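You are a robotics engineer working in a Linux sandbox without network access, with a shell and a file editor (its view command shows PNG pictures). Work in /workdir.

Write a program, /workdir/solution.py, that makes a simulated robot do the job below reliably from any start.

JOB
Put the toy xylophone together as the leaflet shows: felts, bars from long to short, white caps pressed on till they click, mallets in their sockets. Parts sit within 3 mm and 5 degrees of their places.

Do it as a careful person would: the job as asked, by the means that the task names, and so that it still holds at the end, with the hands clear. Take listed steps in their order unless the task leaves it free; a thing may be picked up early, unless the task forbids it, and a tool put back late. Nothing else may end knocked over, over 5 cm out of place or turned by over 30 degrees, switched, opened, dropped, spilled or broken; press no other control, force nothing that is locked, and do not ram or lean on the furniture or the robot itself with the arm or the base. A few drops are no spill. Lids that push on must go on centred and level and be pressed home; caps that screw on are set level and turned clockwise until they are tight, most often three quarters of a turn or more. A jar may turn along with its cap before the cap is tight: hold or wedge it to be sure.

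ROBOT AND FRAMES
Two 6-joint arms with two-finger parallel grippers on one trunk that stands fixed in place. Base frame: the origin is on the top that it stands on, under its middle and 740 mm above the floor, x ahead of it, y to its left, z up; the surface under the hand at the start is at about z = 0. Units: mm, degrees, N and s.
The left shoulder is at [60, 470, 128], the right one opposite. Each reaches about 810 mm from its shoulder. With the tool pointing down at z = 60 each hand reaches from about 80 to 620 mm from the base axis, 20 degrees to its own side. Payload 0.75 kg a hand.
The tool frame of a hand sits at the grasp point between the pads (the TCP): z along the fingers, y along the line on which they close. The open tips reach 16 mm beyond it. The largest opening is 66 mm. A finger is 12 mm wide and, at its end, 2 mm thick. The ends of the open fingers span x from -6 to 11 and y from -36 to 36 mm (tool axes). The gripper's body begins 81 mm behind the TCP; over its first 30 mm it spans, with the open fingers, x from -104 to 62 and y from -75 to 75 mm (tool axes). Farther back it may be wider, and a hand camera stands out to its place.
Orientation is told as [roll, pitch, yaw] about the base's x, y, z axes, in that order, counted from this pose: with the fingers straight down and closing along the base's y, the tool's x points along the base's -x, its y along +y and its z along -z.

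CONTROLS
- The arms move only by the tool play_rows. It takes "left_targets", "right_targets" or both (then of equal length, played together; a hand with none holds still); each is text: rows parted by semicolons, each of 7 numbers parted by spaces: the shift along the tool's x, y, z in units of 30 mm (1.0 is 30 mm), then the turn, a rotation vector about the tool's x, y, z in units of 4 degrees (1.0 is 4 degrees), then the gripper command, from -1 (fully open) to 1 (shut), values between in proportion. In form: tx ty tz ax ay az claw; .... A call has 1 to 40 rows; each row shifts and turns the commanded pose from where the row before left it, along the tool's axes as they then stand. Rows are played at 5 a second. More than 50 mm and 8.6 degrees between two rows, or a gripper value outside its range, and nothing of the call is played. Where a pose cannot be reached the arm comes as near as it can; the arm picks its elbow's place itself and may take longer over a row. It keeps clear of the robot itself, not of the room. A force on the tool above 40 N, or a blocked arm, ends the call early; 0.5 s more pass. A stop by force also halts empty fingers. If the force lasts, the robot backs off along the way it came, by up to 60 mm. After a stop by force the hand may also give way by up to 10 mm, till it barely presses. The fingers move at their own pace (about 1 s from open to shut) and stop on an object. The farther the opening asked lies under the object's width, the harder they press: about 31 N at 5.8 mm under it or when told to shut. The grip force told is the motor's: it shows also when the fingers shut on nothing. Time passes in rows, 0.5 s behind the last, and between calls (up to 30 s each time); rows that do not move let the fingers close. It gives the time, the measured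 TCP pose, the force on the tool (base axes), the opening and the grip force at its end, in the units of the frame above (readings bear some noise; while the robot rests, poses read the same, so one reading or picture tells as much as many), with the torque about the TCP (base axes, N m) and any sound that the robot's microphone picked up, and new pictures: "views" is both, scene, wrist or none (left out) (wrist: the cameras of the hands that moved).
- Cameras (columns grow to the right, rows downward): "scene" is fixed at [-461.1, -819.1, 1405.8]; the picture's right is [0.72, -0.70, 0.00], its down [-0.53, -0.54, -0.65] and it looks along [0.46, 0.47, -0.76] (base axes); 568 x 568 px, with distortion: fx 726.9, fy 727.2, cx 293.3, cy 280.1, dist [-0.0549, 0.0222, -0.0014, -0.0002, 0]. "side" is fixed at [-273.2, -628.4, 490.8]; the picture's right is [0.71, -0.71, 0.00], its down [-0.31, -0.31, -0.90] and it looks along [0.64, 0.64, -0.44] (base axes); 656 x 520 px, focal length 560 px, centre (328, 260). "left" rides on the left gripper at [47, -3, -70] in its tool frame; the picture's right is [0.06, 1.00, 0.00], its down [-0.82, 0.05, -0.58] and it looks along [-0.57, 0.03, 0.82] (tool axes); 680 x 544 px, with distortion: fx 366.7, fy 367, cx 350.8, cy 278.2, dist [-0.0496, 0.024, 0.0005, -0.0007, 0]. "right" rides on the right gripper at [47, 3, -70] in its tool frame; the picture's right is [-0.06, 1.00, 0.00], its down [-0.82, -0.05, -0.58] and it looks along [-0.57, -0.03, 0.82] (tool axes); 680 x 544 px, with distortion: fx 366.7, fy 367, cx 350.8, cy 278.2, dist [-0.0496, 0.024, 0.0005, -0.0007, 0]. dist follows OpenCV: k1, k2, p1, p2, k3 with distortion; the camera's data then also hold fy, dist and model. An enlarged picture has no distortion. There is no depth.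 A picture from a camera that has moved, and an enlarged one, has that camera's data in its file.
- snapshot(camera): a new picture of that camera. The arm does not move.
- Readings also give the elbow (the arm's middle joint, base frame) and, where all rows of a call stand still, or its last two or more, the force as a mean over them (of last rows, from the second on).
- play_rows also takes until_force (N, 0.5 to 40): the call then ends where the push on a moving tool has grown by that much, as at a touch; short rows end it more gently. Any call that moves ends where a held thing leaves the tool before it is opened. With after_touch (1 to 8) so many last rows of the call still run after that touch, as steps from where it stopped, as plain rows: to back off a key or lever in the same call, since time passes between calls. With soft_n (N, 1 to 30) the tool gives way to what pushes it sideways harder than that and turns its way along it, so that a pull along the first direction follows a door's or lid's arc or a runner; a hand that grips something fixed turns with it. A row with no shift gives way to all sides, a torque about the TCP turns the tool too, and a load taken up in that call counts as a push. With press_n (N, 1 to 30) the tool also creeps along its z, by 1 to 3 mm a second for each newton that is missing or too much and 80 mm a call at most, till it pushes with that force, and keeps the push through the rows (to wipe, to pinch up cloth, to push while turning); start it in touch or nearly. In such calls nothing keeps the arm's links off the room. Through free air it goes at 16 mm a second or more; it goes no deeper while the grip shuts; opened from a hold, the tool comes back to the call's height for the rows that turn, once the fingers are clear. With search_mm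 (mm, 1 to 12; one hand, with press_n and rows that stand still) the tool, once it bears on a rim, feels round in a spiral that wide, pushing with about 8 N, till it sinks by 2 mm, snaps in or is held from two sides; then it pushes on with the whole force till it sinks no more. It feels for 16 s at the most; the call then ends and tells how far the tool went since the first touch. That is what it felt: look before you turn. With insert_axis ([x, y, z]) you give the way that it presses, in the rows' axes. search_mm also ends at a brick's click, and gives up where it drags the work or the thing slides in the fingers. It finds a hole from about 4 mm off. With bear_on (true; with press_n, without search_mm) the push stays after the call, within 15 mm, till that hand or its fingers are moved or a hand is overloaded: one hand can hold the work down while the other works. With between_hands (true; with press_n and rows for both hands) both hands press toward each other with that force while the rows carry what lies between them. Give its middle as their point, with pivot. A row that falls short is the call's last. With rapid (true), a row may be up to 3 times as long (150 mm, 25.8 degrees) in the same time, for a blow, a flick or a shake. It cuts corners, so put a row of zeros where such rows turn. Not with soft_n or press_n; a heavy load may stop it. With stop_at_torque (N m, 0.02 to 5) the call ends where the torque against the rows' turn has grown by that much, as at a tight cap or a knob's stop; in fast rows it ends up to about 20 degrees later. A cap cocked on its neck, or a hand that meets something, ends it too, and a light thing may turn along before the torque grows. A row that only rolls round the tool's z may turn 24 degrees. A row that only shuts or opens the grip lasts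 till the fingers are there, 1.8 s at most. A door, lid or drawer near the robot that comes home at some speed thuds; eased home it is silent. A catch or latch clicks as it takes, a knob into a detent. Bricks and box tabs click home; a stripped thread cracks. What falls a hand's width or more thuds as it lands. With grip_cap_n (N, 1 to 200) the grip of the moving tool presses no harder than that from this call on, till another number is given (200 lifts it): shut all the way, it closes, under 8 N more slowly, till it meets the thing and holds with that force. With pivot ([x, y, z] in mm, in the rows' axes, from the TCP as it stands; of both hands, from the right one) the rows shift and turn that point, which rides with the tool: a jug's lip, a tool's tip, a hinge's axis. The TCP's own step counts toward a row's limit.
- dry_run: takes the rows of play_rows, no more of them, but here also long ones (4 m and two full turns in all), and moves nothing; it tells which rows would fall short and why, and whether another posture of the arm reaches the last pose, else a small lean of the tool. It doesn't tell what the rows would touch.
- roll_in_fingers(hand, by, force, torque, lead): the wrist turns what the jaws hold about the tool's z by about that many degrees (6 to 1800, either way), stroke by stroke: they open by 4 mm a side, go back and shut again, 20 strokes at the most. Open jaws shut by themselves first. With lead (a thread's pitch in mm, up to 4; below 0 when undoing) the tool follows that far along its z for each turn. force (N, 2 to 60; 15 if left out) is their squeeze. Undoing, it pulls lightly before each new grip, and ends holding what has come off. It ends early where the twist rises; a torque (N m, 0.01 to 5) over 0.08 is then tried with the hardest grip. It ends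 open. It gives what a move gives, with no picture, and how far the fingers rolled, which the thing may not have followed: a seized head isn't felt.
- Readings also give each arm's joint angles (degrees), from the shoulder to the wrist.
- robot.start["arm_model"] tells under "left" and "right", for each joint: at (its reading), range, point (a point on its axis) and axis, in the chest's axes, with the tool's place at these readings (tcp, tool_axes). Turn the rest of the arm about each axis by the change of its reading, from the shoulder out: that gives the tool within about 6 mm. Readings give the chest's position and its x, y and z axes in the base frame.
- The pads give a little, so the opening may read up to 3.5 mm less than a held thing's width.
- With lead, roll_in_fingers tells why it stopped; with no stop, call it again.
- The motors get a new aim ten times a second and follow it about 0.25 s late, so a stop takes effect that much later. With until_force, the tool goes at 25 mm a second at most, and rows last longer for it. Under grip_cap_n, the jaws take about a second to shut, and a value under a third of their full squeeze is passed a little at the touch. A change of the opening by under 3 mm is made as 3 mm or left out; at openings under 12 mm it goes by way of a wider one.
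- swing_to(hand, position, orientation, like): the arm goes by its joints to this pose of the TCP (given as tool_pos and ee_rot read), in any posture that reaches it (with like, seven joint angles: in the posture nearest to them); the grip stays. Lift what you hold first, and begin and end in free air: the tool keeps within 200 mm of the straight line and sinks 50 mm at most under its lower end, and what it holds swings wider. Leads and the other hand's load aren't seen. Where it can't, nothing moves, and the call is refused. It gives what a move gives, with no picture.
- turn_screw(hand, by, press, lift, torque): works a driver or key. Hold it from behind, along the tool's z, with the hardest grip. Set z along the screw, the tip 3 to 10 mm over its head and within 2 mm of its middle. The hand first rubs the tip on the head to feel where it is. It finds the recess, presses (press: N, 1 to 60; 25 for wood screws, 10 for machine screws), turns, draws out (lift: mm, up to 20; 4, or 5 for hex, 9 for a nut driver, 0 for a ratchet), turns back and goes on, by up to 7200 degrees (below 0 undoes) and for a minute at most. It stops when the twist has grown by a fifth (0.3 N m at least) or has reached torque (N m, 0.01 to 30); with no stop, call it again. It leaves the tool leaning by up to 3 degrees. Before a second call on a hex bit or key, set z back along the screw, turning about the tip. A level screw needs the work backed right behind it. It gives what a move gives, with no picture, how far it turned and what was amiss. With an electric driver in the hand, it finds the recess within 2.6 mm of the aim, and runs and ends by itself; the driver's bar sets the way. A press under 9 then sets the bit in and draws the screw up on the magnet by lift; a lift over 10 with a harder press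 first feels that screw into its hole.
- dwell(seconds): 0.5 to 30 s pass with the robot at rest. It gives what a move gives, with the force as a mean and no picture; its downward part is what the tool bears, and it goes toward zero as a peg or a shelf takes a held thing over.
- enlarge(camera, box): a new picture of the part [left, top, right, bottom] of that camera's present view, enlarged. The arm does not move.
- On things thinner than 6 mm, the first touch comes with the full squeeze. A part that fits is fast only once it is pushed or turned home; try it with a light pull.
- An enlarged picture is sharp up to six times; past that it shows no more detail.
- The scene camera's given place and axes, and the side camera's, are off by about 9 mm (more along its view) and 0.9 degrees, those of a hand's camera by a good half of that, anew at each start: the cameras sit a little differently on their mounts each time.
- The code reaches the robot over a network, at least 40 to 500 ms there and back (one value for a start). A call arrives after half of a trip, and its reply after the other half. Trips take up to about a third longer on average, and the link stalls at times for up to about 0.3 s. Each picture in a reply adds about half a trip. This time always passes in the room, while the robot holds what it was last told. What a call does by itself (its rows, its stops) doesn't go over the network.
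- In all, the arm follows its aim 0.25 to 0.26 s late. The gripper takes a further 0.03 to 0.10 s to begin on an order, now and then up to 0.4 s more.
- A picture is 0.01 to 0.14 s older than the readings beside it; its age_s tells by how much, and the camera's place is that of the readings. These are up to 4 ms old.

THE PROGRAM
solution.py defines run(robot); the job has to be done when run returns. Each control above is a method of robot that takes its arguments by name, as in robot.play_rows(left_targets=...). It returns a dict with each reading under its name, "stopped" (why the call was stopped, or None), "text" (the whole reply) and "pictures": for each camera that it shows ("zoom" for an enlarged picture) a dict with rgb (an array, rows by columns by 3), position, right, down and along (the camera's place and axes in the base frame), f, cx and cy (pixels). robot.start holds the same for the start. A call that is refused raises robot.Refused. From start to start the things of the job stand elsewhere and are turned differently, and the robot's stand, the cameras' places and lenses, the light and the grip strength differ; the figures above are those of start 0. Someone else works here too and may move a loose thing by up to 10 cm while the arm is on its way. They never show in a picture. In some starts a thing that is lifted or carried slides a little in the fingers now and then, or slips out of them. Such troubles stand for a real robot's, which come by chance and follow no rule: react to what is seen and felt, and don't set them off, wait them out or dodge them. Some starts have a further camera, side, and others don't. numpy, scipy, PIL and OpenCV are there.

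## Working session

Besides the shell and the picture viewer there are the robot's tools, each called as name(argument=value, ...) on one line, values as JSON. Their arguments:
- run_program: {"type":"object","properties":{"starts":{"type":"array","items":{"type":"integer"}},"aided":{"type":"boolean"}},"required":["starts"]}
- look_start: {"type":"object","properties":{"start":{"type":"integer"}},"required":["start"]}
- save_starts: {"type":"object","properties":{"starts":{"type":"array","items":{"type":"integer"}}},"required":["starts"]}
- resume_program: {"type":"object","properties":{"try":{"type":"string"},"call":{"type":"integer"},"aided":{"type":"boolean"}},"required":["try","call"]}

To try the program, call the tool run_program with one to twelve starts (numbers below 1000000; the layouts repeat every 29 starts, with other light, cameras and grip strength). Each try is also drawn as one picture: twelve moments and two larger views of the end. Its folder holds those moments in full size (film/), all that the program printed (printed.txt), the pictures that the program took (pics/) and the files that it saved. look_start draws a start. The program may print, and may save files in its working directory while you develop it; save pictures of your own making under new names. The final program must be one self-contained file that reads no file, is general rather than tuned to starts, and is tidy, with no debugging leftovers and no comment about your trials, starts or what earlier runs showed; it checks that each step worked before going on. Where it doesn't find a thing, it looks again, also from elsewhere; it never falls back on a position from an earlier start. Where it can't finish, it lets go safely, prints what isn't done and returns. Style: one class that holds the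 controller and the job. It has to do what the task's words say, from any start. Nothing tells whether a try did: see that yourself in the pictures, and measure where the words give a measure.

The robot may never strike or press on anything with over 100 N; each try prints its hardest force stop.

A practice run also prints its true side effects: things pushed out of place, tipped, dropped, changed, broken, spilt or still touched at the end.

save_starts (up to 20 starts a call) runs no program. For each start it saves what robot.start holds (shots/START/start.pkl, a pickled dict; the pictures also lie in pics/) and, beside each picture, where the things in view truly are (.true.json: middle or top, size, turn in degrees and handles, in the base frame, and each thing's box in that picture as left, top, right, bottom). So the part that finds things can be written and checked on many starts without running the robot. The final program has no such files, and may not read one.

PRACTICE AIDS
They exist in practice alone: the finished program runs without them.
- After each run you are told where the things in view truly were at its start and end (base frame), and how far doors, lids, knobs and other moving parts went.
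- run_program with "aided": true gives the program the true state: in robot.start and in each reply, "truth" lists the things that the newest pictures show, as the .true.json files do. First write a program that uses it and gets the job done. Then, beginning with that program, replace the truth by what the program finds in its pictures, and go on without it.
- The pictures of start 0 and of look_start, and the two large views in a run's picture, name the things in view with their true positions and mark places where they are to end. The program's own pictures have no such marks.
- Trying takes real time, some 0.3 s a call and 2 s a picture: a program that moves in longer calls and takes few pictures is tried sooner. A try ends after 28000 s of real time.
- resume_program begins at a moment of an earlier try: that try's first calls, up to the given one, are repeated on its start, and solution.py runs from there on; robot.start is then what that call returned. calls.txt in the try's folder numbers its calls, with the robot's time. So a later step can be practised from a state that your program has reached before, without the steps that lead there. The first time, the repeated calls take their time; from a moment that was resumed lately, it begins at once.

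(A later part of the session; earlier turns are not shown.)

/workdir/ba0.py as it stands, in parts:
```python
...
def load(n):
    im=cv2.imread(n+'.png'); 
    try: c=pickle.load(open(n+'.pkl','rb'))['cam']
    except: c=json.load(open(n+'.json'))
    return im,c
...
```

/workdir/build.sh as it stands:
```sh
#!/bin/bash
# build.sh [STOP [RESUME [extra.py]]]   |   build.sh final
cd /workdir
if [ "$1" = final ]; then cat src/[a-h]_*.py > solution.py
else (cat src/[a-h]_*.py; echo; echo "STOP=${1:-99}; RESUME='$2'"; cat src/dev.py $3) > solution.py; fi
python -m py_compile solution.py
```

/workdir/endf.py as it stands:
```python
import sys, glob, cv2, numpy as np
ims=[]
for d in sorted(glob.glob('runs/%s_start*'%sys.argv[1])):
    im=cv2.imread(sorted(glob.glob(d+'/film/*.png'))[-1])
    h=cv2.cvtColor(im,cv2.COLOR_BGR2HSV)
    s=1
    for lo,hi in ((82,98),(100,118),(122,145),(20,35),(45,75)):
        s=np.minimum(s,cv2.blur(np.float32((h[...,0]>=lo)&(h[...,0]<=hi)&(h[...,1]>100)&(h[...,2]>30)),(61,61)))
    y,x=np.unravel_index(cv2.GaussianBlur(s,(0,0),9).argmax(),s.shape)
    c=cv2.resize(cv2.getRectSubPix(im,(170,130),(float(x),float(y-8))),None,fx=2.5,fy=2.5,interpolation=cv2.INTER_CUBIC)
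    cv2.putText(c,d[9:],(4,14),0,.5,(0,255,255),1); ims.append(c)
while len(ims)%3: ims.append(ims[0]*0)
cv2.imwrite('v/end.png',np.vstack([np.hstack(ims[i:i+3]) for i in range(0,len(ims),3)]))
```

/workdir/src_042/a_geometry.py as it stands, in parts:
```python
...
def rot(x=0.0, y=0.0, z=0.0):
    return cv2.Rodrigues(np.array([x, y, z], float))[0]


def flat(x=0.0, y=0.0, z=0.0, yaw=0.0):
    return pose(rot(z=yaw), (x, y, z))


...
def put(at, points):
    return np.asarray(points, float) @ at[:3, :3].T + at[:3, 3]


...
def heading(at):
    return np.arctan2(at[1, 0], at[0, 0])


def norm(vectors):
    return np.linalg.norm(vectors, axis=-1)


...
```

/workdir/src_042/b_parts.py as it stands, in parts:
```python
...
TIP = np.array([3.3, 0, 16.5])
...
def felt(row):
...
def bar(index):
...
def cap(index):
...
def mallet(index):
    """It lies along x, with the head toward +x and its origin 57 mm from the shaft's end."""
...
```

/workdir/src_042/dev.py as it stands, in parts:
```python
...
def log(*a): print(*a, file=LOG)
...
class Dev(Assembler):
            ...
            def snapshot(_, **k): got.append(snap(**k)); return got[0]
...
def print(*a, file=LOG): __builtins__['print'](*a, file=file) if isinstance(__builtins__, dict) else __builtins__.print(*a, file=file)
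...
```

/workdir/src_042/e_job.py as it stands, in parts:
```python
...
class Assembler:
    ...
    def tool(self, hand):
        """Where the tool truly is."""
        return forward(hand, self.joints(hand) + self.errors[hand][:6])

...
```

View /workdir/v/end.png

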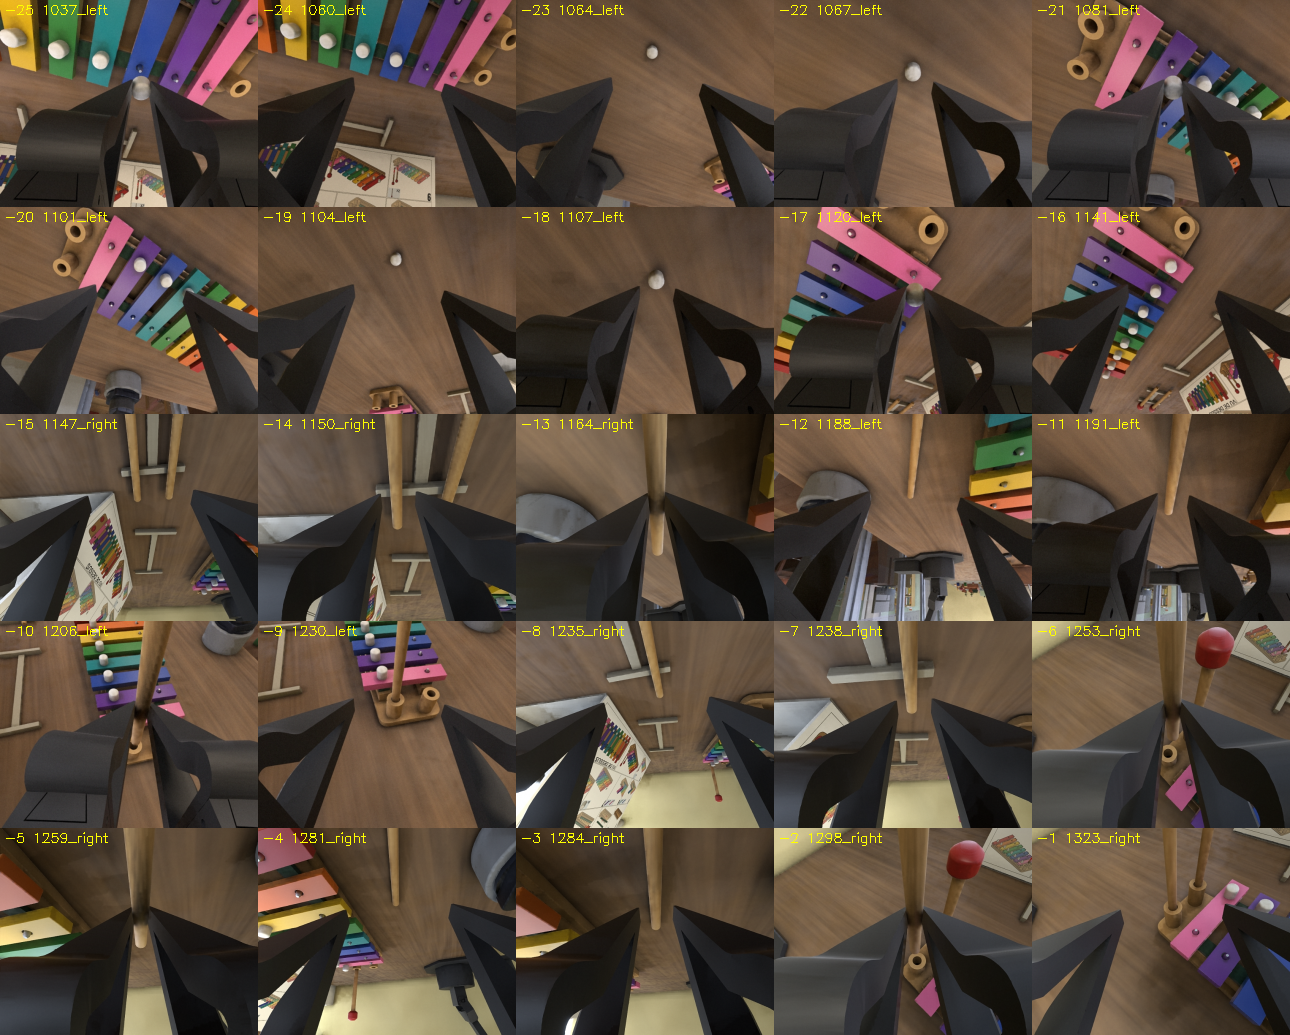

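run_program(starts=[144,145,146,147,148,149])

```text
start 144: the program ran to its end; ended at 1124 s after 1085 calls; force stops 0; side effects: none; picture: runs/044_start144/film.png
truly, at the start (base frame, mm): xylophone frame middle [342.0, 5.0, 28.0], turned -89.0 degrees; felt strip middle [454.0, -10.0, 13.0], turned -90.0 degrees; felt strip middle [502.0, -11.0, 13.0], turned -90.0 degrees; red xylophone bar middle [283.0, -321.0, 5.0], turned -87.0 degrees; orange xylophone bar middle [80.0, 293.0, 5.0], turned -25.0 degrees; yellow xylophone bar middle [424.0, -314.0, 5.0], turned -93.0 degrees; green xylophone bar middle [229.0, 280.0, 5.0], turned 105.0 degrees; teal xylophone bar middle [381.0, 512.0, 5.0], turned 29.0 degrees; blue xylophone bar middle [179.0, -262.0, 5.0], turned 114.0 degrees; purple xylophone bar middle [235.0, 422.0, 5.0], turned 174.0 degrees; pink xylophone bar middle [345.0, -270.0, 5.0], turned -107.0 degrees; wooden mallet middle [486.0, -329.0, 15.0], turned -166.0 degrees; wooden mallet middle [529.0, -318.0, 15.0], turned 14.0 degrees; pin cap middle [450.0, 268.0, 7.0], turned -109.0 degrees; pin cap middle [442.0, 219.0, 7.0], turned -10.0 degrees; pin cap middle [461.0, 349.0, 7.0], turned 92.0 degrees
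truly, at the end (base frame, mm): xylophone frame middle [342.0, 4.0, 28.0], turned -89.0 degrees; felt strip middle [302.0, 18.0, 33.0], turned -86.0 degrees; felt strip middle [382.0, 19.0, 33.0], turned -92.0 degrees; red xylophone bar middle [339.0, 152.0, 40.0], turned 1.0 degrees; orange xylophone bar middle [340.0, 113.0, 40.0], turned -179.0 degrees; yellow xylophone bar middle [341.0, 76.0, 40.0], turned -179.0 degrees; green xylophone bar middle [342.0, 38.0, 40.0], turned 2.0 degrees; teal xylophone bar middle [343.0, 0.0, 40.0], turned 1.0 degrees; blue xylophone bar middle [343.0, -38.0, 40.0], turned -178.0 degrees; purple xylophone bar middle [344.0, -76.0, 40.0], turned 1.0 degrees; pink xylophone bar middle [345.0, -114.0, 40.0], turned 1.0 degrees; wooden mallet middle [323.0, -154.0, 89.0], turned 83.0 degrees; wooden mallet middle [372.0, -156.0, 89.0], turned 116.0 degrees; pin cap middle [306.0, -39.0, 53.0], turned -49.0 degrees; pin cap middle [309.0, -77.0, 53.0], turned 53.0 degrees; pin cap middle [297.0, 74.0, 53.0], turned -56.0 degrees
The xylophone is put together.

start 145: the program ran to its end; ended at 1340 s after 1087 calls; force stops 0; side effects: none; picture: runs/044_start145/film.png
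truly, at the start (base frame, mm): xylophone frame middle [334.0, 22.0, 28.0], turned -83.0 degrees; felt strip middle [456.0, -10.0, 13.0], turned -90.0 degrees; felt strip middle [504.0, -10.0, 13.0], turned -90.0 degrees; red xylophone bar middle [301.0, -369.0, 5.0], turned 51.0 degrees; orange xylophone bar middle [313.0, 328.0, 5.0], turned 82.0 degrees; yellow xylophone bar middle [409.0, -302.0, 5.0], turned -87.0 degrees; green xylophone bar middle [163.0, 35.0, 5.0], turned 62.0 degrees; teal xylophone bar middle [434.0, 335.0, 5.0], turned -77.0 degrees; blue xylophone bar middle [93.0, -251.0, 5.0], turned -92.0 degrees; purple xylophone bar middle [86.0, 216.0, 5.0], turned 12.0 degrees; pink xylophone bar middle [162.0, -167.0, 5.0], turned 98.0 degrees; wooden mallet middle [500.0, -326.0, 15.0], turned -175.0 degrees; wooden mallet middle [544.0, -322.0, 15.0], turned 5.0 degrees; pin cap middle [563.0, 234.0, 7.0], turned -103.0 degrees; pin cap middle [256.0, 295.0, 7.0], turned -41.0 degrees; pin cap middle [193.0, 179.0, 7.0], turned 136.0 degrees
truly, at the end (base frame, mm): xylophone frame middle [334.0, 22.0, 28.0], turned -83.0 degrees; felt strip middle [292.0, 31.0, 33.0], turned -79.0 degrees; felt strip middle [372.0, 41.0, 33.0], turned -86.0 degrees; red xylophone bar middle [315.0, 167.0, 40.0], turned 7.0 degrees; orange xylophone bar middle [320.0, 131.0, 40.0], turned -173.0 degrees; yellow xylophone bar middle [326.0, 93.0, 40.0], turned -173.0 degrees; green xylophone bar middle [329.0, 55.0, 40.0], turned 8.0 degrees; teal xylophone bar middle [335.0, 17.0, 40.0], turned -173.0 degrees; blue xylophone bar middle [339.0, -21.0, 40.0], turned 8.0 degrees; purple xylophone bar middle [343.0, -59.0, 40.0], turned 7.0 degrees; pink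 xylophone bar middle [349.0, -96.0, 40.0], turned 7.0 degrees; wooden mallet middle [329.0, -142.0, 89.0], turned 88.0 degrees; wooden mallet middle [378.0, -132.0, 89.0], turned 121.0 degrees; pin cap middle [302.0, -26.0, 53.0], turned -110.0 degrees; pin cap middle [281.0, 87.0, 53.0], turned -124.0 degrees; pin cap middle [316.0, -100.0, 53.0], turned 54.0 degrees
The xylophone is put together.

start 146: the program ran to its end; ended at 1645 s after 1233 calls; force stops 0; side effects: none; picture: runs/044_start146/film.png
truly, at the start (base frame, mm): xylophone frame middle [343.0, 26.0, 28.0], turned -94.0 degrees; felt strip middle [459.0, 27.0, 13.0], turned -89.0 degrees; felt strip middle [507.0, 27.0, 13.0], turned -89.0 degrees; red xylophone bar middle [631.0, -299.0, 5.0], turned -47.0 degrees; orange xylophone bar middle [589.0, 480.0, 5.0], turned -117.0 degrees; yellow xylophone bar middle [159.0, -27.0, 5.0], turned -98.0 degrees; green xylophone bar middle [224.0, 313.0, 5.0], turned 160.0 degrees; teal xylophone bar middle [314.0, 483.0, 5.0], turned -39.0 degrees; blue xylophone bar middle [106.0, -258.0, 5.0], turned -119.0 degrees; purple xylophone bar middle [165.0, 112.0, 5.0], turned -172.0 degrees; pink xylophone bar middle [300.0, -326.0, 5.0], turned 86.0 degrees; wooden mallet middle [468.0, -241.0, 15.0], turned 180.0 degrees; wooden mallet middle [512.0, -241.0, 15.0], turned 0.0 degrees; pin cap middle [400.0, 480.0, 7.0], turned -128.0 degrees; pin cap middle [446.0, 202.0, 7.0], turned 172.0 degrees; pin cap middle [223.0, 187.0, 7.0], turned -65.0 degrees
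truly, at the end (base frame, mm): xylophone frame middle [342.0, 28.0, 28.0], turned -94.0 degrees; felt strip middle [304.0, 44.0, 33.0], turned -91.0 degrees; felt strip middle [385.0, 38.0, 33.0], turned -97.0 degrees; red xylophone bar middle [353.0, 174.0, 40.0], turned 176.0 degrees; orange xylophone bar middle [350.0, 137.0, 40.0], turned -4.0 degrees; yellow xylophone bar middle [346.0, 99.0, 40.0], turned -4.0 degrees; green xylophone bar middle [345.0, 61.0, 40.0], turned -4.0 degrees; teal xylophone bar middle [343.0, 22.0, 40.0], turned 176.0 degrees; blue xylophone bar middle [339.0, -16.0, 40.0], turned -4.0 degrees; purple xylophone bar middle [336.0, -54.0, 40.0], turned 176.0 degrees; pink xylophone bar middle [334.0, -92.0, 40.0], turned -4.0 degrees; wooden mallet middle [307.0, -129.0, 89.0], turned 91.0 degrees; wooden mallet middle [353.0, -135.0, 89.0], turned 109.0 degrees; pin cap middle [305.0, 178.0, 53.0], turned -102.0 degrees; pin cap middle [301.0, -51.0, 53.0], turned 19.0 degrees; pin cap middle [301.0, -89.0, 53.0], turned -146.0 degrees
The xylophone is put together.

start 147: the program ran to its end; ended at 1193 s after 1169 calls; force stops 0; side effects: none; picture: runs/044_start147/film.png
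truly, at the start (base frame, mm): xylophone frame middle [278.0, -22.0, 28.0], turned -88.0 degrees; felt strip middle [394.0, 26.0, 13.0], turned -85.0 degrees; felt strip middle [442.0, 31.0, 13.0], turned -85.0 degrees; red xylophone bar middle [276.0, -334.0, 5.0], turned -121.0 degrees; orange xylophone bar middle [285.0, 269.0, 5.0], turned 104.0 degrees; yellow xylophone bar middle [360.0, -353.0, 5.0], turned -88.0 degrees; green xylophone bar middle [49.0, 194.0, 5.0], turned -150.0 degrees; teal xylophone bar middle [382.0, 296.0, 5.0], turned -81.0 degrees; blue xylophone bar middle [109.0, 51.0, 5.0], turned -115.0 degrees; purple xylophone bar middle [100.0, 331.0, 5.0], turned 41.0 degrees; pink xylophone bar middle [130.0, -193.0, 5.0], turned 54.0 degrees; wooden mallet middle [412.0, -250.0, 15.0], turned 178.0 degrees; wooden mallet middle [457.0, -252.0, 15.0], turned -2.0 degrees; pin cap middle [303.0, 441.0, 7.0], turned 59.0 degrees; pin cap middle [222.0, 296.0, 7.0], turned 66.0 degrees; pin cap middle [200.0, 236.0, 7.0], turned -71.0 degrees
truly, at the end (base frame, mm): xylophone frame middle [278.0, -22.0, 28.0], turned -88.0 degrees; felt strip middle [238.0, -9.0, 33.0], turned -85.0 degrees; felt strip middle [317.0, -7.0, 33.0], turned -91.0 degrees; red xylophone bar middle [274.0, 125.0, 40.0], turned -178.0 degrees; orange xylophone bar middle [274.0, 86.0, 40.0], turned 2.0 degrees; yellow xylophone bar middle [275.0, 48.0, 40.0], turned -178.0 degrees; green xylophone bar middle [277.0, 11.0, 40.0], turned -178.0 degrees; teal xylophone bar middle [278.0, -27.0, 40.0], turned -178.0 degrees; blue xylophone bar middle [279.0, -65.0, 40.0], turned -178.0 degrees; purple xylophone bar middle [281.0, -103.0, 40.0], turned 2.0 degrees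; pink xylophone bar middle [283.0, -141.0, 40.0], turned -178.0 degrees; wooden mallet middle [260.0, -182.0, 89.0], turned 99.0 degrees; wooden mallet middle [308.0, -180.0, 89.0], turned 115.0 degrees; pin cap middle [225.0, 123.0, 53.0], turned 165.0 degrees; pin cap middle [239.0, -29.0, 53.0], turned 144.0 degrees; pin cap middle [246.0, -104.0, 53.0], turned 9.0 degrees
purple bar: it is not where it was
The xylophone is put together.

start 148: the program ran to its end; ended at 1441 s after 1140 calls; force stops 0; side effects: none; picture: runs/044_start148/film.png
truly, at the start (base frame, mm): xylophone frame middle [319.0, 23.0, 28.0], turned -89.0 degrees; felt strip middle [428.0, 64.0, 13.0], turned -89.0 degrees; felt strip middle [476.0, 66.0, 13.0], turned -89.0 degrees; red xylophone bar middle [313.0, -275.0, 5.0], turned -68.0 degrees; orange xylophone bar middle [366.0, 315.0, 5.0], turned -81.0 degrees; yellow xylophone bar middle [408.0, -266.0, 5.0], turned -93.0 degrees; green xylophone bar middle [512.0, 443.0, 5.0], turned 171.0 degrees; teal xylophone bar middle [221.0, 402.0, 5.0], turned 48.0 degrees; blue xylophone bar middle [176.0, -239.0, 5.0], turned 69.0 degrees; purple xylophone bar middle [174.0, -71.0, 5.0], turned -140.0 degrees; pink xylophone bar middle [436.0, -390.0, 5.0], turned -177.0 degrees; wooden mallet middle [468.0, -241.0, 15.0], turned 180.0 degrees; wooden mallet middle [512.0, -241.0, 15.0], turned 0.0 degrees; pin cap middle [512.0, 330.0, 7.0], turned 109.0 degrees; pin cap middle [302.0, 419.0, 7.0], turned -78.0 degrees; pin cap middle [83.0, 282.0, 7.0], turned 54.0 degrees
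truly, at the end (base frame, mm): xylophone frame middle [320.0, 23.0, 28.0], turned -89.0 degrees; felt strip middle [280.0, 36.0, 33.0], turned -85.0 degrees; felt strip middle [361.0, 39.0, 33.0], turned -92.0 degrees; red xylophone bar middle [317.0, 171.0, 40.0], turned -178.0 degrees; orange xylophone bar middle [317.0, 133.0, 40.0], turned 2.0 degrees; yellow xylophone bar middle [318.0, 95.0, 40.0], turned -179.0 degrees; green xylophone bar middle [318.0, 56.0, 40.0], turned -179.0 degrees; teal xylophone bar middle [320.0, 19.0, 40.0], turned -179.0 degrees; blue xylophone bar middle [321.0, -20.0, 40.0], turned -179.0 degrees; purple xylophone bar middle [322.0, -59.0, 40.0], turned -179.0 degrees; pink xylophone bar middle [322.0, -95.0, 40.0], turned -179.0 degrees; wooden mallet middle [299.0, -136.0, 89.0], turned 81.0 degrees; wooden mallet middle [348.0, -134.0, 89.0], turned 115.0 degrees; pin cap middle [277.0, 55.0, 53.0], turned 97.0 degrees; pin cap middle [268.0, 169.0, 53.0], turned -151.0 degrees; pin cap middle [283.0, -20.0, 53.0], turned -96.0 degrees
The xylophone is put together.

start 149: the program ran to its end; ended at 1233 s after 1136 calls; force stops 0; side effects: none; picture: runs/044_start149/film.png
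truly, at the start (base frame, mm): xylophone frame middle [346.0, 120.0, 28.0], turned -91.0 degrees; felt strip middle [455.0, 92.0, 13.0], turned -93.0 degrees; felt strip middle [503.0, 89.0, 13.0], turned -93.0 degrees; red xylophone bar middle [116.0, -267.0, 5.0], turned -59.0 degrees; orange xylophone bar middle [238.0, 394.0, 5.0], turned -98.0 degrees; yellow xylophone bar middle [402.0, -182.0, 5.0], turned -92.0 degrees; green xylophone bar middle [52.0, 232.0, 5.0], turned 90.0 degrees; teal xylophone bar middle [402.0, 432.0, 5.0], turned -83.0 degrees; blue xylophone bar middle [105.0, -49.0, 5.0], turned -99.0 degrees; purple xylophone bar middle [170.0, 145.0, 5.0], turned 14.0 degrees; pink xylophone bar middle [298.0, -230.0, 5.0], turned -91.0 degrees; wooden mallet middle [474.0, -207.0, 15.0], turned 165.0 degrees; wooden mallet middle [517.0, -218.0, 15.0], turned -15.0 degrees; pin cap middle [516.0, 342.0, 7.0], turned 90.0 degrees; pin cap middle [110.0, 216.0, 7.0], turned -172.0 degrees; pin cap middle [479.0, 355.0, 7.0], turned -87.0 degrees
truly, at the end (base frame, mm): xylophone frame middle [347.0, 120.0, 28.0], turned -91.0 degrees; felt strip middle [307.0, 135.0, 33.0], turned 92.0 degrees; felt strip middle [388.0, 134.0, 33.0], turned -94.0 degrees; red xylophone bar middle [350.0, 268.0, 40.0], turned -2.0 degrees; orange xylophone bar middle [349.0, 229.0, 40.0], turned -1.0 degrees; yellow xylophone bar middle [348.0, 191.0, 40.0], turned 179.0 degrees; green xylophone bar middle [347.0, 154.0, 40.0], turned 179.0 degrees; teal xylophone bar middle [346.0, 116.0, 40.0], turned -1.0 degrees; blue xylophone bar middle [345.0, 78.0, 40.0], turned 179.0 degrees; purple xylophone bar middle [344.0, 40.0, 40.0], turned -2.0 degrees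; pink xylophone bar middle [344.0, 1.0, 40.0], turned 179.0 degrees; wooden mallet middle [319.0, -38.0, 89.0], turned 78.0 degrees; wooden mallet middle [364.0, -41.0, 89.0], turned 110.0 degrees; pin cap middle [307.0, 116.0, 53.0], turned 135.0 degrees; pin cap middle [310.0, 40.0, 53.0], turned 127.0 degrees; pin cap middle [306.0, 154.0, 53.0], turned -149.0 degrees
The xylophone is put together.
```

```bash
cd /workdir && python endf.py 044
```

```text
(no output)
```

View /workdir/v/end.png

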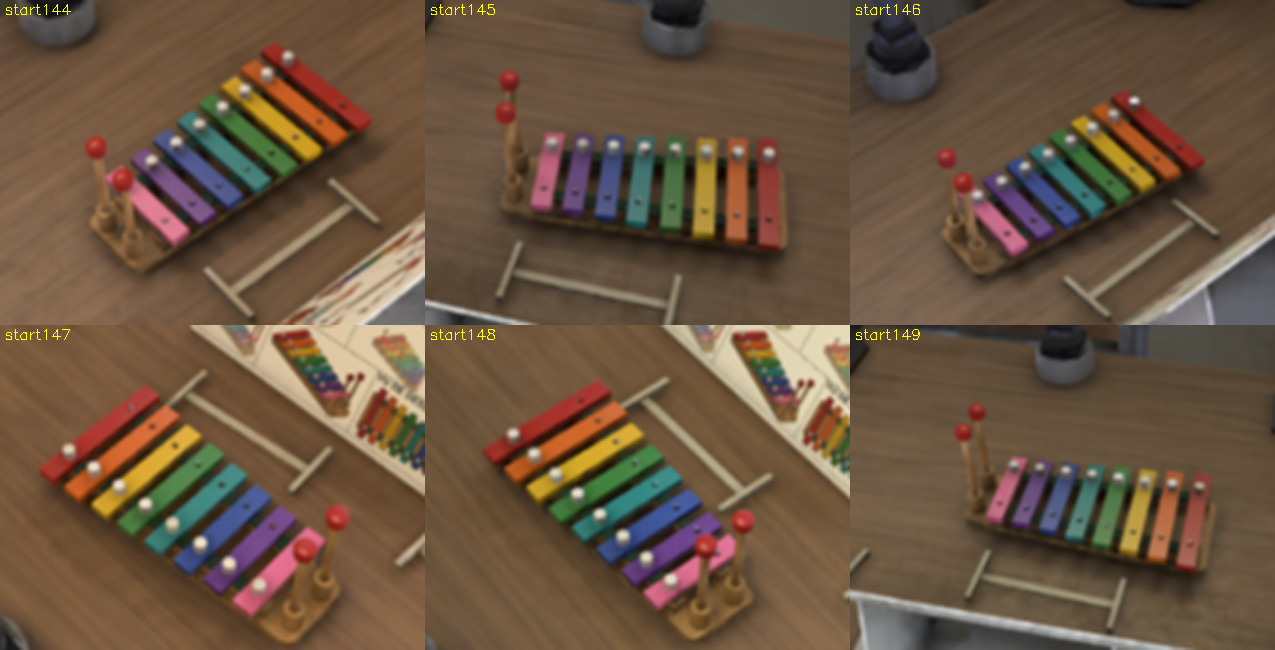

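```bash
cd /workdir && cat > meas.py <<'E'
import numpy as np, solution as S
from scipy.optimize import least_squares
# frame x y yaw | felts (x y yaw)*2 | bars (x y yaw)*8 | mallets (x y)*2 | caps (x y)*3
D = {
138:"354 48 -90|313 61 -87 395 62 -93|354 194 -180 354 157 0 354 119 -180 354 81 -180 353 43 -180 354 5 0 353 -33 0 354 -71 -179|330 -111 380 -113|312 81 321 -71 319 -33",
139:"321 26 -93|282 41 -90 363 37 -96|329 173 -3 327 135 -3 325 96 177 322 59 177 321 21 178 319 -17 -3 316 -56 -3 314 -93 177|289 -131 337 -134|281 -53 282 -91 281 61",
140:"280 -16 -99|242 5 -96 323 -10 -103|304 129 -9 297 92 170 292 53 170 285 16 -9 279 -22 171 274 -59 170 268 -97 -9 261 -134 -9|230 -169 276 -180|248 61 256 137 236 -53",
141:"273 40 -88|233 52 -84 314 55 -91|267 186 -177 269 150 -178 271 111 3 271 74 -177 274 36 3 275 -3 -178 277 -40 -177 278 -79 -178|256 -119 301 -119|227 110 234 34 245 -80",
142:"279 53 84|237 42 -99 318 35 -92|265 -93 -5 267 -56 174 271 -17 -5 275 20 174 279 58 174 283 96 174 287 135 174 290 172 174|272 216 318 209|314 -60 323 169 315 -21",
143:"334 47 -94|295 64 -91 376 59 -98|345 194 -4 342 156 -4 339 117 176 337 80 -4 333 42 -4 330 4 176 327 -34 176 325 -72 176|298 -110 344 -116|297 197 292 -69 294 45",
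144:"342 4 -89|302 18 -86 382 19 -92|339 152 1 340 113 -179 341 76 -179 342 38 2 343 0 1 343 -38 -178 344 -76 1 345 -114 1|323 -154 372 -156|306 -39 309 -77 297 74",
145:"334 22 -83|292 31 -79 372 41 -86|315 167 7 320 131 -173 326 93 -173 329 55 8 335 17 -173 339 -21 8 343 -59 7 349 -96 7|329 -142 378 -132|302 -26 281 87 316 -100",
146:"342 28 -94|304 44 -91 385 38 -97|353 174 176 350 137 -4 346 99 -4 345 61 -4 343 22 176 339 -16 -4 336 -54 176 334 -92 -4|307 -129 353 -135|305 178 301 -51 301 -89",
147:"278 -22 -88|238 -9 -85 317 -7 -91|274 125 -178 274 86 2 275 48 -178 277 11 -178 278 -27 -178 279 -65 -178 281 -103 2 283 -141 -178|260 -182 308 -180|225 123 239 -29 246 -104",
148:"320 23 -89|280 36 -85 361 39 -92|317 171 -178 317 133 2 318 95 -179 318 56 -179 320 19 -179 321 -20 -179 322 -59 -179 322 -95 -179|299 -136 348 -134|277 55 268 169 283 -20",
149:"347 120 -91|307 135 92 388 134 -94|350 268 -2 349 229 -1 348 191 179 347 154 179 346 116 -1 345 78 179 344 40 -2 344 1 179|319 -38 364 -41|307 116 310 40 306 154"}
seats=[[S.felt(i).seat for i in range(2)],[S.bar(i).seat for i in range(8)],[S.mallet(i).seat for i in range(2)],[S.cap(i).seat for i in range(8)]]
for s,t in D.items():
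    g=[np.array(x.split(),float) for x in t.split('|')]; f=g[0]
    P=[g[1].reshape(-1,3),g[2].reshape(-1,3),g[3].reshape(-1,2),g[4].reshape(-1,2)]
    def off(v):
        F=S.flat(v[0],v[1],0,v[2]*S.DEG); out=[]
        for k,(p,ss) in enumerate(zip(P,seats)):
            o=[]
            for j,r in enumerate(p):
                T=F@ss[j] if k==1 else min((F@x for x in ss),key=lambda T:S.norm(T[:2,3]-r[:2]))
                o.append([*(r[:2]-T[:2,3]),(r[2]-S.heading(T)/S.DEG+90)%180-90 if len(r)>2 else 0])
            out.append(np.array(o))
        return out
    # the frame's pose is told rounded: refine it within the rounding on felts, bars and caps
    v=least_squares(lambda v:np.concatenate([off(v)[k].ravel() for k in (0,1,3)]),f,bounds=(f-.5,f+.5)).x
    o=off(v); print(s,'felt %.1f bar %.1f cap %.1f'%tuple(S.norm(o[k][:,:2]).max() for k in (0,1,3)),'turn %.1f'%max(abs(o[k][:,2]).max() for k in (0,1)),'mallets',S.norm(o[2][:,:2]).round(1), 'in frame axes',(o[2][:,:2]@S.rot(z=v[2]*S.DEG)[:2,:2]).round(1).tolist())
E
python meas.py; for s in 139 147; do ls runs/044_start$s/pics runs/043_start$s/pics 2>/dev/null | grep png | sort -n | awk -F_ '{printf "%d:%s%s ", NR-1,$1,substr($2,1,1)}' | cut -c250-900; echo; done
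```

```text
138 felt 0.9 bar 0.9 cap 0.3 turn 1.0 mallets [0.2 2.8] in frame axes [[-0.2, 0.2], [1.9, 2.2]]
139 felt 1.1 bar 1.0 cap 0.6 turn 1.1 mallets [1.  0.8] in frame axes [[-0.8, 0.5], [-0.4, 0.6]]
140 felt 1.2 bar 1.1 cap 0.7 turn 0.8 mallets [1.1 3.6] in frame axes [[-0.4, -1.0], [3.1, -1.8]]
141 felt 1.2 bar 1.3 cap 0.6 turn 0.6 mallets [0.6 3.3] in frame axes [[-0.6, -0.0], [1.3, -3.1]]
142 felt 1.2 bar 1.3 cap 0.7 turn 0.6 mallets [2.8 0.1] in frame axes [[2.4, -1.6], [-0.1, -0.0]]
143 felt 1.3 bar 0.8 cap 0.2 turn 0.5 mallets [0.3 3.3] in frame axes [[0.3, 0.0], [2.8, -1.7]]
144 felt 0.6 bar 0.7 cap 0.6 turn 0.8 mallets [1.6 3. ] in frame axes [[-0.9, 1.3], [2.1, 2.2]]
145 felt 0.3 bar 1.4 cap 0.7 turn 0.8 mallets [3.3 0.9] in frame axes [[3.1, -1.3], [-0.7, 0.6]]
146 felt 1.3 bar 1.6 cap 0.7 turn 0.3 mallets [0.4 3. ] in frame axes [[-0.4, -0.2], [2.3, -1.9]]
147 felt 1.1 bar 1.0 cap 0.4 turn 0.2 mallets [0.3 0.5] in frame axes [[0.1, 0.3], [-0.3, 0.4]]
148 felt 1.2 bar 1.5 cap 0.7 turn 0.7 mallets [0.5 1.1] in frame axes [[-0.1, -0.5], [-0.9, 0.5]]
149 felt 0.8 bar 0.9 cap 0.5 turn 0.7 mallets [0.1 3.7] in frame axes [[0.1, -0.1], [2.1, -3.0]]
106r 33:110r 34:113r 35:119r 36:123r 37:128r 38:134l 39:137l 40:152l 41:180l 42:183l 43:187l 44:192l 45:196l 46:201l 47:204l 48:218l 49:243l 50:249r 51:252r 52:268r 53:295l 54:298l 55:312l 56:333l 57:335l 58:338l 59:355l 60:376l 61:381r 62:388r 63:395r 64:402r 65:408r 66:413r 67:416r 68:429r 69:454l 70:457l 71:471l 72:494l 73:497l 74:500l 75:515l 76:536l 77:539l 78:542l 79:558l 80:579l 81:586r 82:589r 83:605r 84:627r 85:632l 86:635l 87:651l 88:666l 89:668l 90:689l 91:697r 92:700r 93:714r 94:737r 95:742l 96:745l 97:759l 98:780l 99:783l 100:786l 101:801l 102:823l 103:826l 104:829l 105:844l 106:867l 107:872l 108:875l 109:889l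 110:914l 111:917l 11

104r 33:110r 34:113r 35:119r 36:124r 37:129r 38:135l 39:138l 40:151l 41:176l 42:178l 43:182l 44:194l 45:217l 46:221r 47:224r 48:240r 49:267l 50:270l 51:283l 52:304l 53:306l 54:309l 55:323l 56:344l 57:348r 58:351r 59:366r 60:387r 61:395l 62:398l 63:414l 64:436l 65:439l 66:442l 67:458l 68:480l 69:488r 70:491r 71:503r 72:524r 73:532l 74:535l 75:550l 76:577r 77:580r 78:593l 79:596l 80:599l 81:603l 82:609r 83:612r 84:626r 85:647r 86:650r 87:654r 88:667r 89:687r 90:692l 91:695l 92:709l 93:729l 94:733l 95:736l 96:750l 97:771l 98:774l 99:778l 100:791l 101:813l 102:816l 103:820l 104:833l 105:860l 106:866l 107:890l 108:893l 109:908l 110:942l 111:948r 11
```

```bash
cd /workdir && f=$(ls shots/*/pics/*scene*.true.json 2>/dev/null | head -1); echo $f; python - <<E
import json
d=json.load(open("$f")); d=d if isinstance(d,list) else d.get('things',d)
for t in d:
    if 'mallet' in str(t) or 'frame' in str(t): print(t)
E
for d in runs/038_* runs/039_*; do echo $d; grep -B1 "check mallet" $d/log.txt | grep fit | cut -c1-130; done
```

```text
shots/0/pics/000_scene.true.json
{'name': 'xylophone frame', 'centre': [334.0, 22.0, 28.0], 'size': [348.0, 131.0, 55.0], 'yaw': -83.0, 'tilt': 0, 'foot_top_z': [0.0, 55.0], 'box': [217, 250, 333, 346]}
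{'name': 'wooden mallet', 'centre': [500.0, -326.0, 15.0], 'size': [22.0, 22.0, 152.0], 'yaw': -175.0, 'tilt': 90, 'foot_top_z': [2.0, 28.0], 'box': [408, 324, 463, 362]}
{'name': 'wooden mallet', 'centre': [544.0, -322.0, 15.0], 'size': [22.0, 22.0, 152.0], 'yaw': 5.0, 'tilt': 90, 'foot_top_z': [2.0, 28.0], 'box': [419, 313, 474, 350]}
runs/038_start107
   fit 121 part  3 share 0.82 n 148 d [-0. -0. -0.] [-0.   0.2 -0.7] sd [1.5  1.28 0.14 2.   0.07 0.93]
   fit 125 part  3 share 0.82 n 147 d [-0.  -0.3 -0. ] [ 0.   0.2 -0.2] sd [1.5  1.31 0.16 2.   0.08 0.93]
runs/038_start120
   fit 125 part  3 share 0.80 n 201 d [-0.  -0.7 -0.2] [ 2.8 -0.3  1.4] sd [1.5  1.12 0.11 0.71 0.08 1.03]
   fit 131 part  3 share 0.84 n 192 d [ 0.  -0.1  0.1] [-0.  -0.2 -0.4] sd [1.5  1.21 0.11 2.   0.08 1.05]
runs/038_start122
   fit 129 part  3 share 0.75 n 146 d [-0.   0.1 -0.1] [-0.  -0.5 -0.5] sd [1.5  1.34 0.16 2.   0.08 1.07]
   fit 133 part  3 share 0.70 n 155 d [ 0.   0.5 -0.2] [-0.  -1.   0.3] sd [1.5  1.28 0.14 2.   0.09 1.11]
runs/038_start123
   fit 129 part  3 share 0.80 n 157 d [-0.  -0.2 -0. ] [ 0.   0.3 -0.1] sd [1.5  1.29 0.15 2.   0.08 1.01]
   fit 133 part  3 share 0.79 n 155 d [-0.   0.3  0.1] [-0.   0.3 -0. ] sd [1.5  1.29 0.15 2.   0.1  1.05]
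runs/038_start125
   fit 131 part  3 share 0.81 n 170 d [-0.1  0.5  2.9] [-0.   1.7 -1.2] sd [1.5  1.3  0.14 2.   0.09 1.1 ]
   fit 135 part  3 share 0.82 n 172 d [-0.  -0.1 -0.1] [ 0.  -0.8  0.1] sd [1.5  1.29 0.13 2.   0.08 1.09]
runs/038_start126
   fit 124 part  3 share 0.80 n 177 d [ 0.  -1.3  2.1] [0.1 2.6 1. ] sd [1.5  1.23 0.18 2.   0.15 1.08]
   fit 128 part  3 share 0.83 n 177 d [-0.  -0.2  0.5] [0.  0.6 0.2] sd [1.5  1.26 0.15 2.   0.11 1.1 ]
runs/039_start129
runs/039_start130
   fit 120 part  3 share 0.71 n 142 d [0.  0.5 0. ] [-0.   0.1 -1. ] sd [1.5  1.35 0.17 2.   0.11 1.13]
   fit 124 part  3 share 0.77 n 156 d [-0.1 -0.5  0.2] [ 0.  -0.7  1.3] sd [1.5  1.29 0.16 2.   0.11 1.1 ]
runs/039_start131
   fit 118 part  3 share 0.76 n 158 d [ 0.1 -1.2 -0.2] [ 0.1 -0.4  2.3] sd [1.5  1.29 0.14 2.   0.09 1.12]
   fit 122 part  3 share 0.82 n 174 d [-0.  -0.2  0. ] [ 0.  -0.2  0.2] sd [1.5  1.27 0.14 2.   0.1  1.09]
runs/039_start133
   fit 119 part  3 share 0.80 n 168 d [-0.   0.3  0.1] [-0.  -0.2 -0.5] sd [1.5  1.27 0.13 2.   0.08 1.06]
   fit 123 part  3 share 0.75 n 158 d [ 0.1 -0.5 -0.7] [ 0.1 -0.5  2. ] sd [1.5  1.29 0.14 2.   0.08 1.07]
runs/039_start135
   fit 122 part  3 share 0.77 n 167 d [ 0.  -0.1  0.5] [-0.   0.7 -0.9] sd [1.5  1.29 0.16 2.   0.12 1.14]
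   fit 126 part  3 share 0.80 n 169 d [-0.   0.1  2.1] [-0.   1.4 -0.4] sd [1.5  1.29 0.19 2.   0.15 1.14]
runs/039_start137
   fit 118 part  3 share 0.82 n 176 d [ 0.  -0.6 -0.2] [ 0.  -0.   1.1] sd [1.5  1.26 0.13 2.   0.08 1.08]
   fit 122 part  3 share 0.81 n 170 d [-0.   0.1  0.1] [-0.  -0.2 -0.3] sd [1.5  1.29 0.13 2.   0.08 1.11]
```

```bash
cd /workdir && sed -n '/^PART 18/,$p' runs/039_start135/log.txt | cut -c1-210
```

```text
PART 18 mallet 1 call 1002 t 1231.6 08:26:32
  plan mallet 1 right cost 8.4 lean 28 at [ 418. -218.   15.] stop None
   fit 119 part  3 share 0.86 n 279 d [ 0.  -0.   0.6] [-0.2 -0.9  0.2] sd [0.4  0.39 0.09 1.45 0.08 0.82]
   1009 play_rows w 22.0 F [2.7, 0.9, 4.2] [ 417.9 -267.3  110. ]
   fit 120 part  3 share 0.84 n 242 d [-0.  -0.   0.1] [ 0.3  0.  -0. ] sd [0.4  0.38 0.09 1.38 0.06 0.56]
   glide right [ 417.1 -222.9   27.8] entry 0 end 0.3 miss [-0.5 -0.6] ang [-0.11  0.11 -0.24] q [ 23.1  19.4 109.3  35.   46.8 -91.8]
      z  [23.1 16.3  9.8  6.1  3.9  1.2  0.3]
      lag [-0.9 -1.7 -2.2 -2.  -1.7 -2.5 -2.2]
      xy [0.2 0.1 0.3 0.4 1.3 1.  0.8]
      Fz [3.9 5.2 3.5 4.5 4.4 2.5 4.9]
   1019 play_rows w 8.6 F [-0.5, 0.3, 3.5] [ 416.5 -223.3   27.8]
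   fit 121 part  3 share 0.73 n 150 d [-0.   0.1  0.1] [ 0.   0.1 -0.1] sd [0.7  0.5  0.12 1.24 0.09 0.37]
   fit 121 part  4 share 0.73 n 153 d [-0.   0.1  0.1] [-0.5  0.1 -0.2] sd [1.49 0.98 0.2  3.96 0.14 0.62]
   fit 121 frame 3 share 0.72 n 391 d [ 0.  -0.2 -0. ] [-0.7 -0.7 -0.3] sd [0.15 0.09 0.08 0.27 0.19 0.23]
   fit 121 frame 1 share 0.63 n 112 d [ 0.   0.  -0.1] [ 0.1  0.3 -0.4] sd [0.2  0.14 0.09 0.29 0.27 0.38]
   glide right [ 246.  -133.5   75. ] entry 32 end 1.2 miss [0.2 0.4] ang [ 0.07 -0.05  0.  ] q [ 39.2   0.  139.3  95.   46.7  47.3]
      z  [57.  51.4 45.8 38.9 36.1 34.2 31.9 30.1 28.1 26.6 23.9 21.3 17.1 11.8  5.6  1.6  1.3  1.3  1.3  1.3  1.2]
      lag [-1.2 -0.9 -0.5 -1.7 -1.5 -1.5 -1.8 -1.6 -1.6 -1.1 -1.8 -1.3 -1.5 -1.1 -1.3 -1.8 -0.5  0.8  2.1  3.4 -1.6]
      xy [1.5 0.2 0.5 0.5 0.6 0.5 0.4 0.5 0.3 0.5 1.  0.3 0.9 0.6 0.4 0.5 0.6 0.9 1.5 1.9 1.9]
      Fz [ 5.1  4.2  4.   4.8  4.6  5.3  3.9  4.6  4.2  4.6  4.3  4.5  4.6  4.4  5.7  3.8  7.6  8.3  9.4 12.2  0.6]
   1046 play_rows w 18.7 F [2.7, 0.5, 0.3] [ 245.1 -133.6   74.3]
   1049 play_rows w 65.9 F [-1.9, -0.2, -0.4] [ 247.9 -187.   103. ]
   fit 122 frame 3 share 0.72 n 496 d [-0.   0.   0.2] [ 0.  -0.3 -0.3] sd [0.12 0.1  0.09 0.28 0.24 0.18]
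   fit 122 frame 1 share 0.69 n 244 d [ 0.  -0.1 -0. ] [ 0.1  0.2 -0.2] sd [0.16 0.13 0.11 0.29 0.31 0.36]
   fit 122 part  3 share 0.77 n 167 d [ 0.  -0.1  0.5] [-0.   0.7 -0.9] sd [1.5  1.29 0.16 2.   0.12 1.14]
  check mallet 1 True False
PART 19 mallet 2 call 1050 t 1288.1 08:27:42
  plan mallet 2 right cost 9.4 lean 28 at [ 462. -216.   15.] stop None
   fit 123 part  3 share 0.86 n 280 d [ 0.  -0.   0.8] [ 2.  -0.8  0.5] sd [0.4  0.39 0.09 1.44 0.08 0.82]
   1054 play_rows w 22.3 F [-11.2, -2.8, -1.2] [ 461.1 -266.7  108.7]
   fit 124 part  3 share 0.84 n 230 d [-0.  0.  0.] [ 0.4 -0.1  0.3] sd [0.4  0.38 0.09 1.37 0.06 0.56]
   glide right [ 461.2 -223.3   28.5] entry 0 end 0.1 miss [ 0.1 -0.8] ang [ 0.31 -0.18 -0.04] q [ 20.6  25.5  99.   33.3  51.3 -91.6]
      z  [21.3 15.3  9.3  5.4  2.8  0.6  0.1]
      lag [-2.3 -2.3 -2.3 -2.5 -2.9 -3.1 -2.6]
      xy [1.3 0.8 0.4 0.5 0.2 0.8 0.8]
      Fz [3.8 3.8 4.3 3.5 4.3 2.9 4.7]
   1064 play_rows w 8.6 F [-0.7, -0.1, 2.9] [ 461.1 -224.    28.2]
   fit 125 part  3 share 0.76 n 147 d [-0.   0.  -0.6] [ 0.7  1.2 -0.8] sd [0.7  0.43 0.11 1.22 0.08 0.32]
   fit 125 part  4 share 0.74 n 146 d [-0.1  0.4 -0.6] [ 2.   1.2 -0.7] sd [1.49 0.93 0.18 3.88 0.12 0.64]
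   fit 125 frame 3 share 0.67 n 433 d [ 0.2  0.1 -0.2] [-0.7 -0.2 -0.6] sd [0.11 0.05 0.07 0.18 0.16 0.17]
   fit 125 frame 1 share 0.62 n 113 d [ 0.  -0.1  0. ] [ 0.2  0.2 -0.1] sd [0.18 0.13 0.09 0.28 0.26 0.37]
   glide right [ 297.8 -130.1   74.1] entry 32 end 3.0 miss [0.1 0.7] ang [ 0.15  0.4  -0.43] q [ 30.4  12.6 121.3  75.3  63.   52. ]
      z  [54.2 48.1 42.7 37.6 35.8 34.1 33.8 33.4 27.7 26.2 23.1 19.8 15.6  9.5  4.6  3.   3.   3.2  3.1  3. ]
      lag [-1.8 -1.8 -1.2 -1.8 -1.2 -0.8  0.8  2.4 -1.2 -0.7 -1.7 -1.7 -1.1 -1.2 -1.1  0.4  2.8  5.3  7.8  2.5]
      xy [0.5 1.  1.1 0.5 0.8 0.5 0.4 0.7 0.3 0.6 0.6 0.3 0.2 0.1 0.2 0.2 0.9 1.4 1.8 2. ]
      Fz [ 4.4  4.6  3.9  3.7  3.9  5.   8.2 11.1  3.3  4.2  3.6  4.8  3.9  4.2  3.6  7.  11.1 15.6 18.   9.3]
   1090 play_rows w 18.7 F [2.4, 0.0, 2.0] [ 298.4 -130.9   73.4]
   1093 play_rows w 65.9 F [-4.1, -0.9, 1.1] [ 314.5 -182.2  102.2]
   fit 126 frame 3 share 0.68 n 521 d [ 0.  -0.   0.1] [ 0.4  0.  -0.4] sd [0.1  0.1  0.09 0.25 0.24 0.18]
   fit 126 frame 1 share 0.68 n 261 d [-0.  -0.1 -0. ] [ 0.2  0.1 -0.1] sd [0.15 0.13 0.11 0.26 0.31 0.36]
   fit 126 part  3 share 0.80 n 169 d [-0.   0.1  2.1] [-0.   1.4 -0.4] sd [1.5  1.29 0.19 2.   0.15 1.14]
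  check mallet 2 True False
The xylophone is put together.
END call 1096 done 20
```

```bash
cd /workdir && cat > x_mal.py <<'E'

_Dev = Dev
class Dev(_Dev):
    watch = False
    def truth(self, tag):
        r = self.robot.snapshot(camera='scene'); t = r['truth']
        f = [x for x in t if 'frame' in x['name']][0]
        log('TRUTH', tag, '%.1f' % self.reading['t'], f['centre'][:2], f['yaw'], [(x['centre'], x['tilt'], x['yaw']) for x in t if 'mallet' in x['name']], put(self.tool(self.working), TIP))
    def act(self, control, **a):
        _Dev.act(self, control, **a)
        if self.watch: self.truth(control)
    def release(self, at):
        self.truth('held'); self.watch = True; _Dev.release(self, at)
    def check(self, hand, part):
        at = part.at
        for s in (0.5, 0.5, 0.5, 1, 2, 5, 10, 30):
            part.at = at; _Dev.check(self, hand, part); self.act('dwell', seconds=s)
E
./build.sh 99 039_start135/s19 x_mal.py
```

```text
(no output)
```

resume_program(try="039_start135", call=1050, aided=true)

```text
start 135: the program ran to its end; ended at 1408 s after 76 calls; force stops 0; side effects: none; picture: runs/045_start135/film.png
truly, at the start (base frame, mm): xylophone frame middle [263.0, 36.0, 28.0], turned -87.0 degrees; felt strip middle [375.0, 49.0, 13.0], turned -93.0 degrees; felt strip middle [423.0, 46.0, 13.0], turned -93.0 degrees; red xylophone bar middle [244.0, -293.0, 5.0], turned -96.0 degrees; orange xylophone bar middle [78.0, 225.0, 5.0], turned -101.0 degrees; yellow xylophone bar middle [361.0, -269.0, 5.0], turned -83.0 degrees; green xylophone bar middle [543.0, 301.0, 5.0], turned -92.0 degrees; teal xylophone bar middle [373.0, 307.0, 5.0], turned -65.0 degrees; blue xylophone bar middle [80.0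, -115.0, 5.0], turned 82.0 degrees; purple xylophone bar middle [285.0, 512.0, 5.0], turned 17.0 degrees; pink xylophone bar middle [303.0, -241.0, 5.0], turned -97.0 degrees; wooden mallet middle [418.0, -241.0, 15.0], turned 180.0 degrees; wooden mallet middle [462.0, -241.0, 15.0], turned 0.0 degrees; pin cap middle [195.0, 362.0, 7.0], turned 160.0 degrees; pin cap middle [439.0, 273.0, 7.0], turned 157.0 degrees; pin cap middle [231.0, 266.0, 7.0], turned -173.0 degrees
truly, at the end (base frame, mm): xylophone frame middle [263.0, 35.0, 28.0], turned -87.0 degrees; felt strip middle [223.0, 48.0, 33.0], turned 96.0 degrees; felt strip middle [303.0, 50.0, 33.0], turned -91.0 degrees; red xylophone bar middle [256.0, 182.0, 40.0], turned 3.0 degrees; orange xylophone bar middle [257.0, 144.0, 40.0], turned 3.0 degrees; yellow xylophone bar middle [260.0, 106.0, 40.0], turned -177.0 degrees; green xylophone bar middle [261.0, 69.0, 40.0], turned 3.0 degrees; teal xylophone bar middle [263.0, 31.0, 40.0], turned 3.0 degrees; blue xylophone bar middle [265.0, -7.0, 40.0], turned 3.0 degrees; purple xylophone bar middle [266.0, -45.0, 40.0], turned -177.0 degrees; pink xylophone bar middle [269.0, -84.0, 40.0], turned 3.0 degrees; wooden mallet middle [247.0, -124.0, 89.0], turned 84.0 degrees; wooden mallet middle [293.0, -125.0, 89.0], turned 116.0 degrees; pin cap middle [220.0, 66.0, 53.0], turned 12.0 degrees; pin cap middle [232.0, -47.0, 53.0], turned 133.0 degrees; pin cap middle [236.0, -85.0, 53.0], turned -124.0 degrees
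done 20
```

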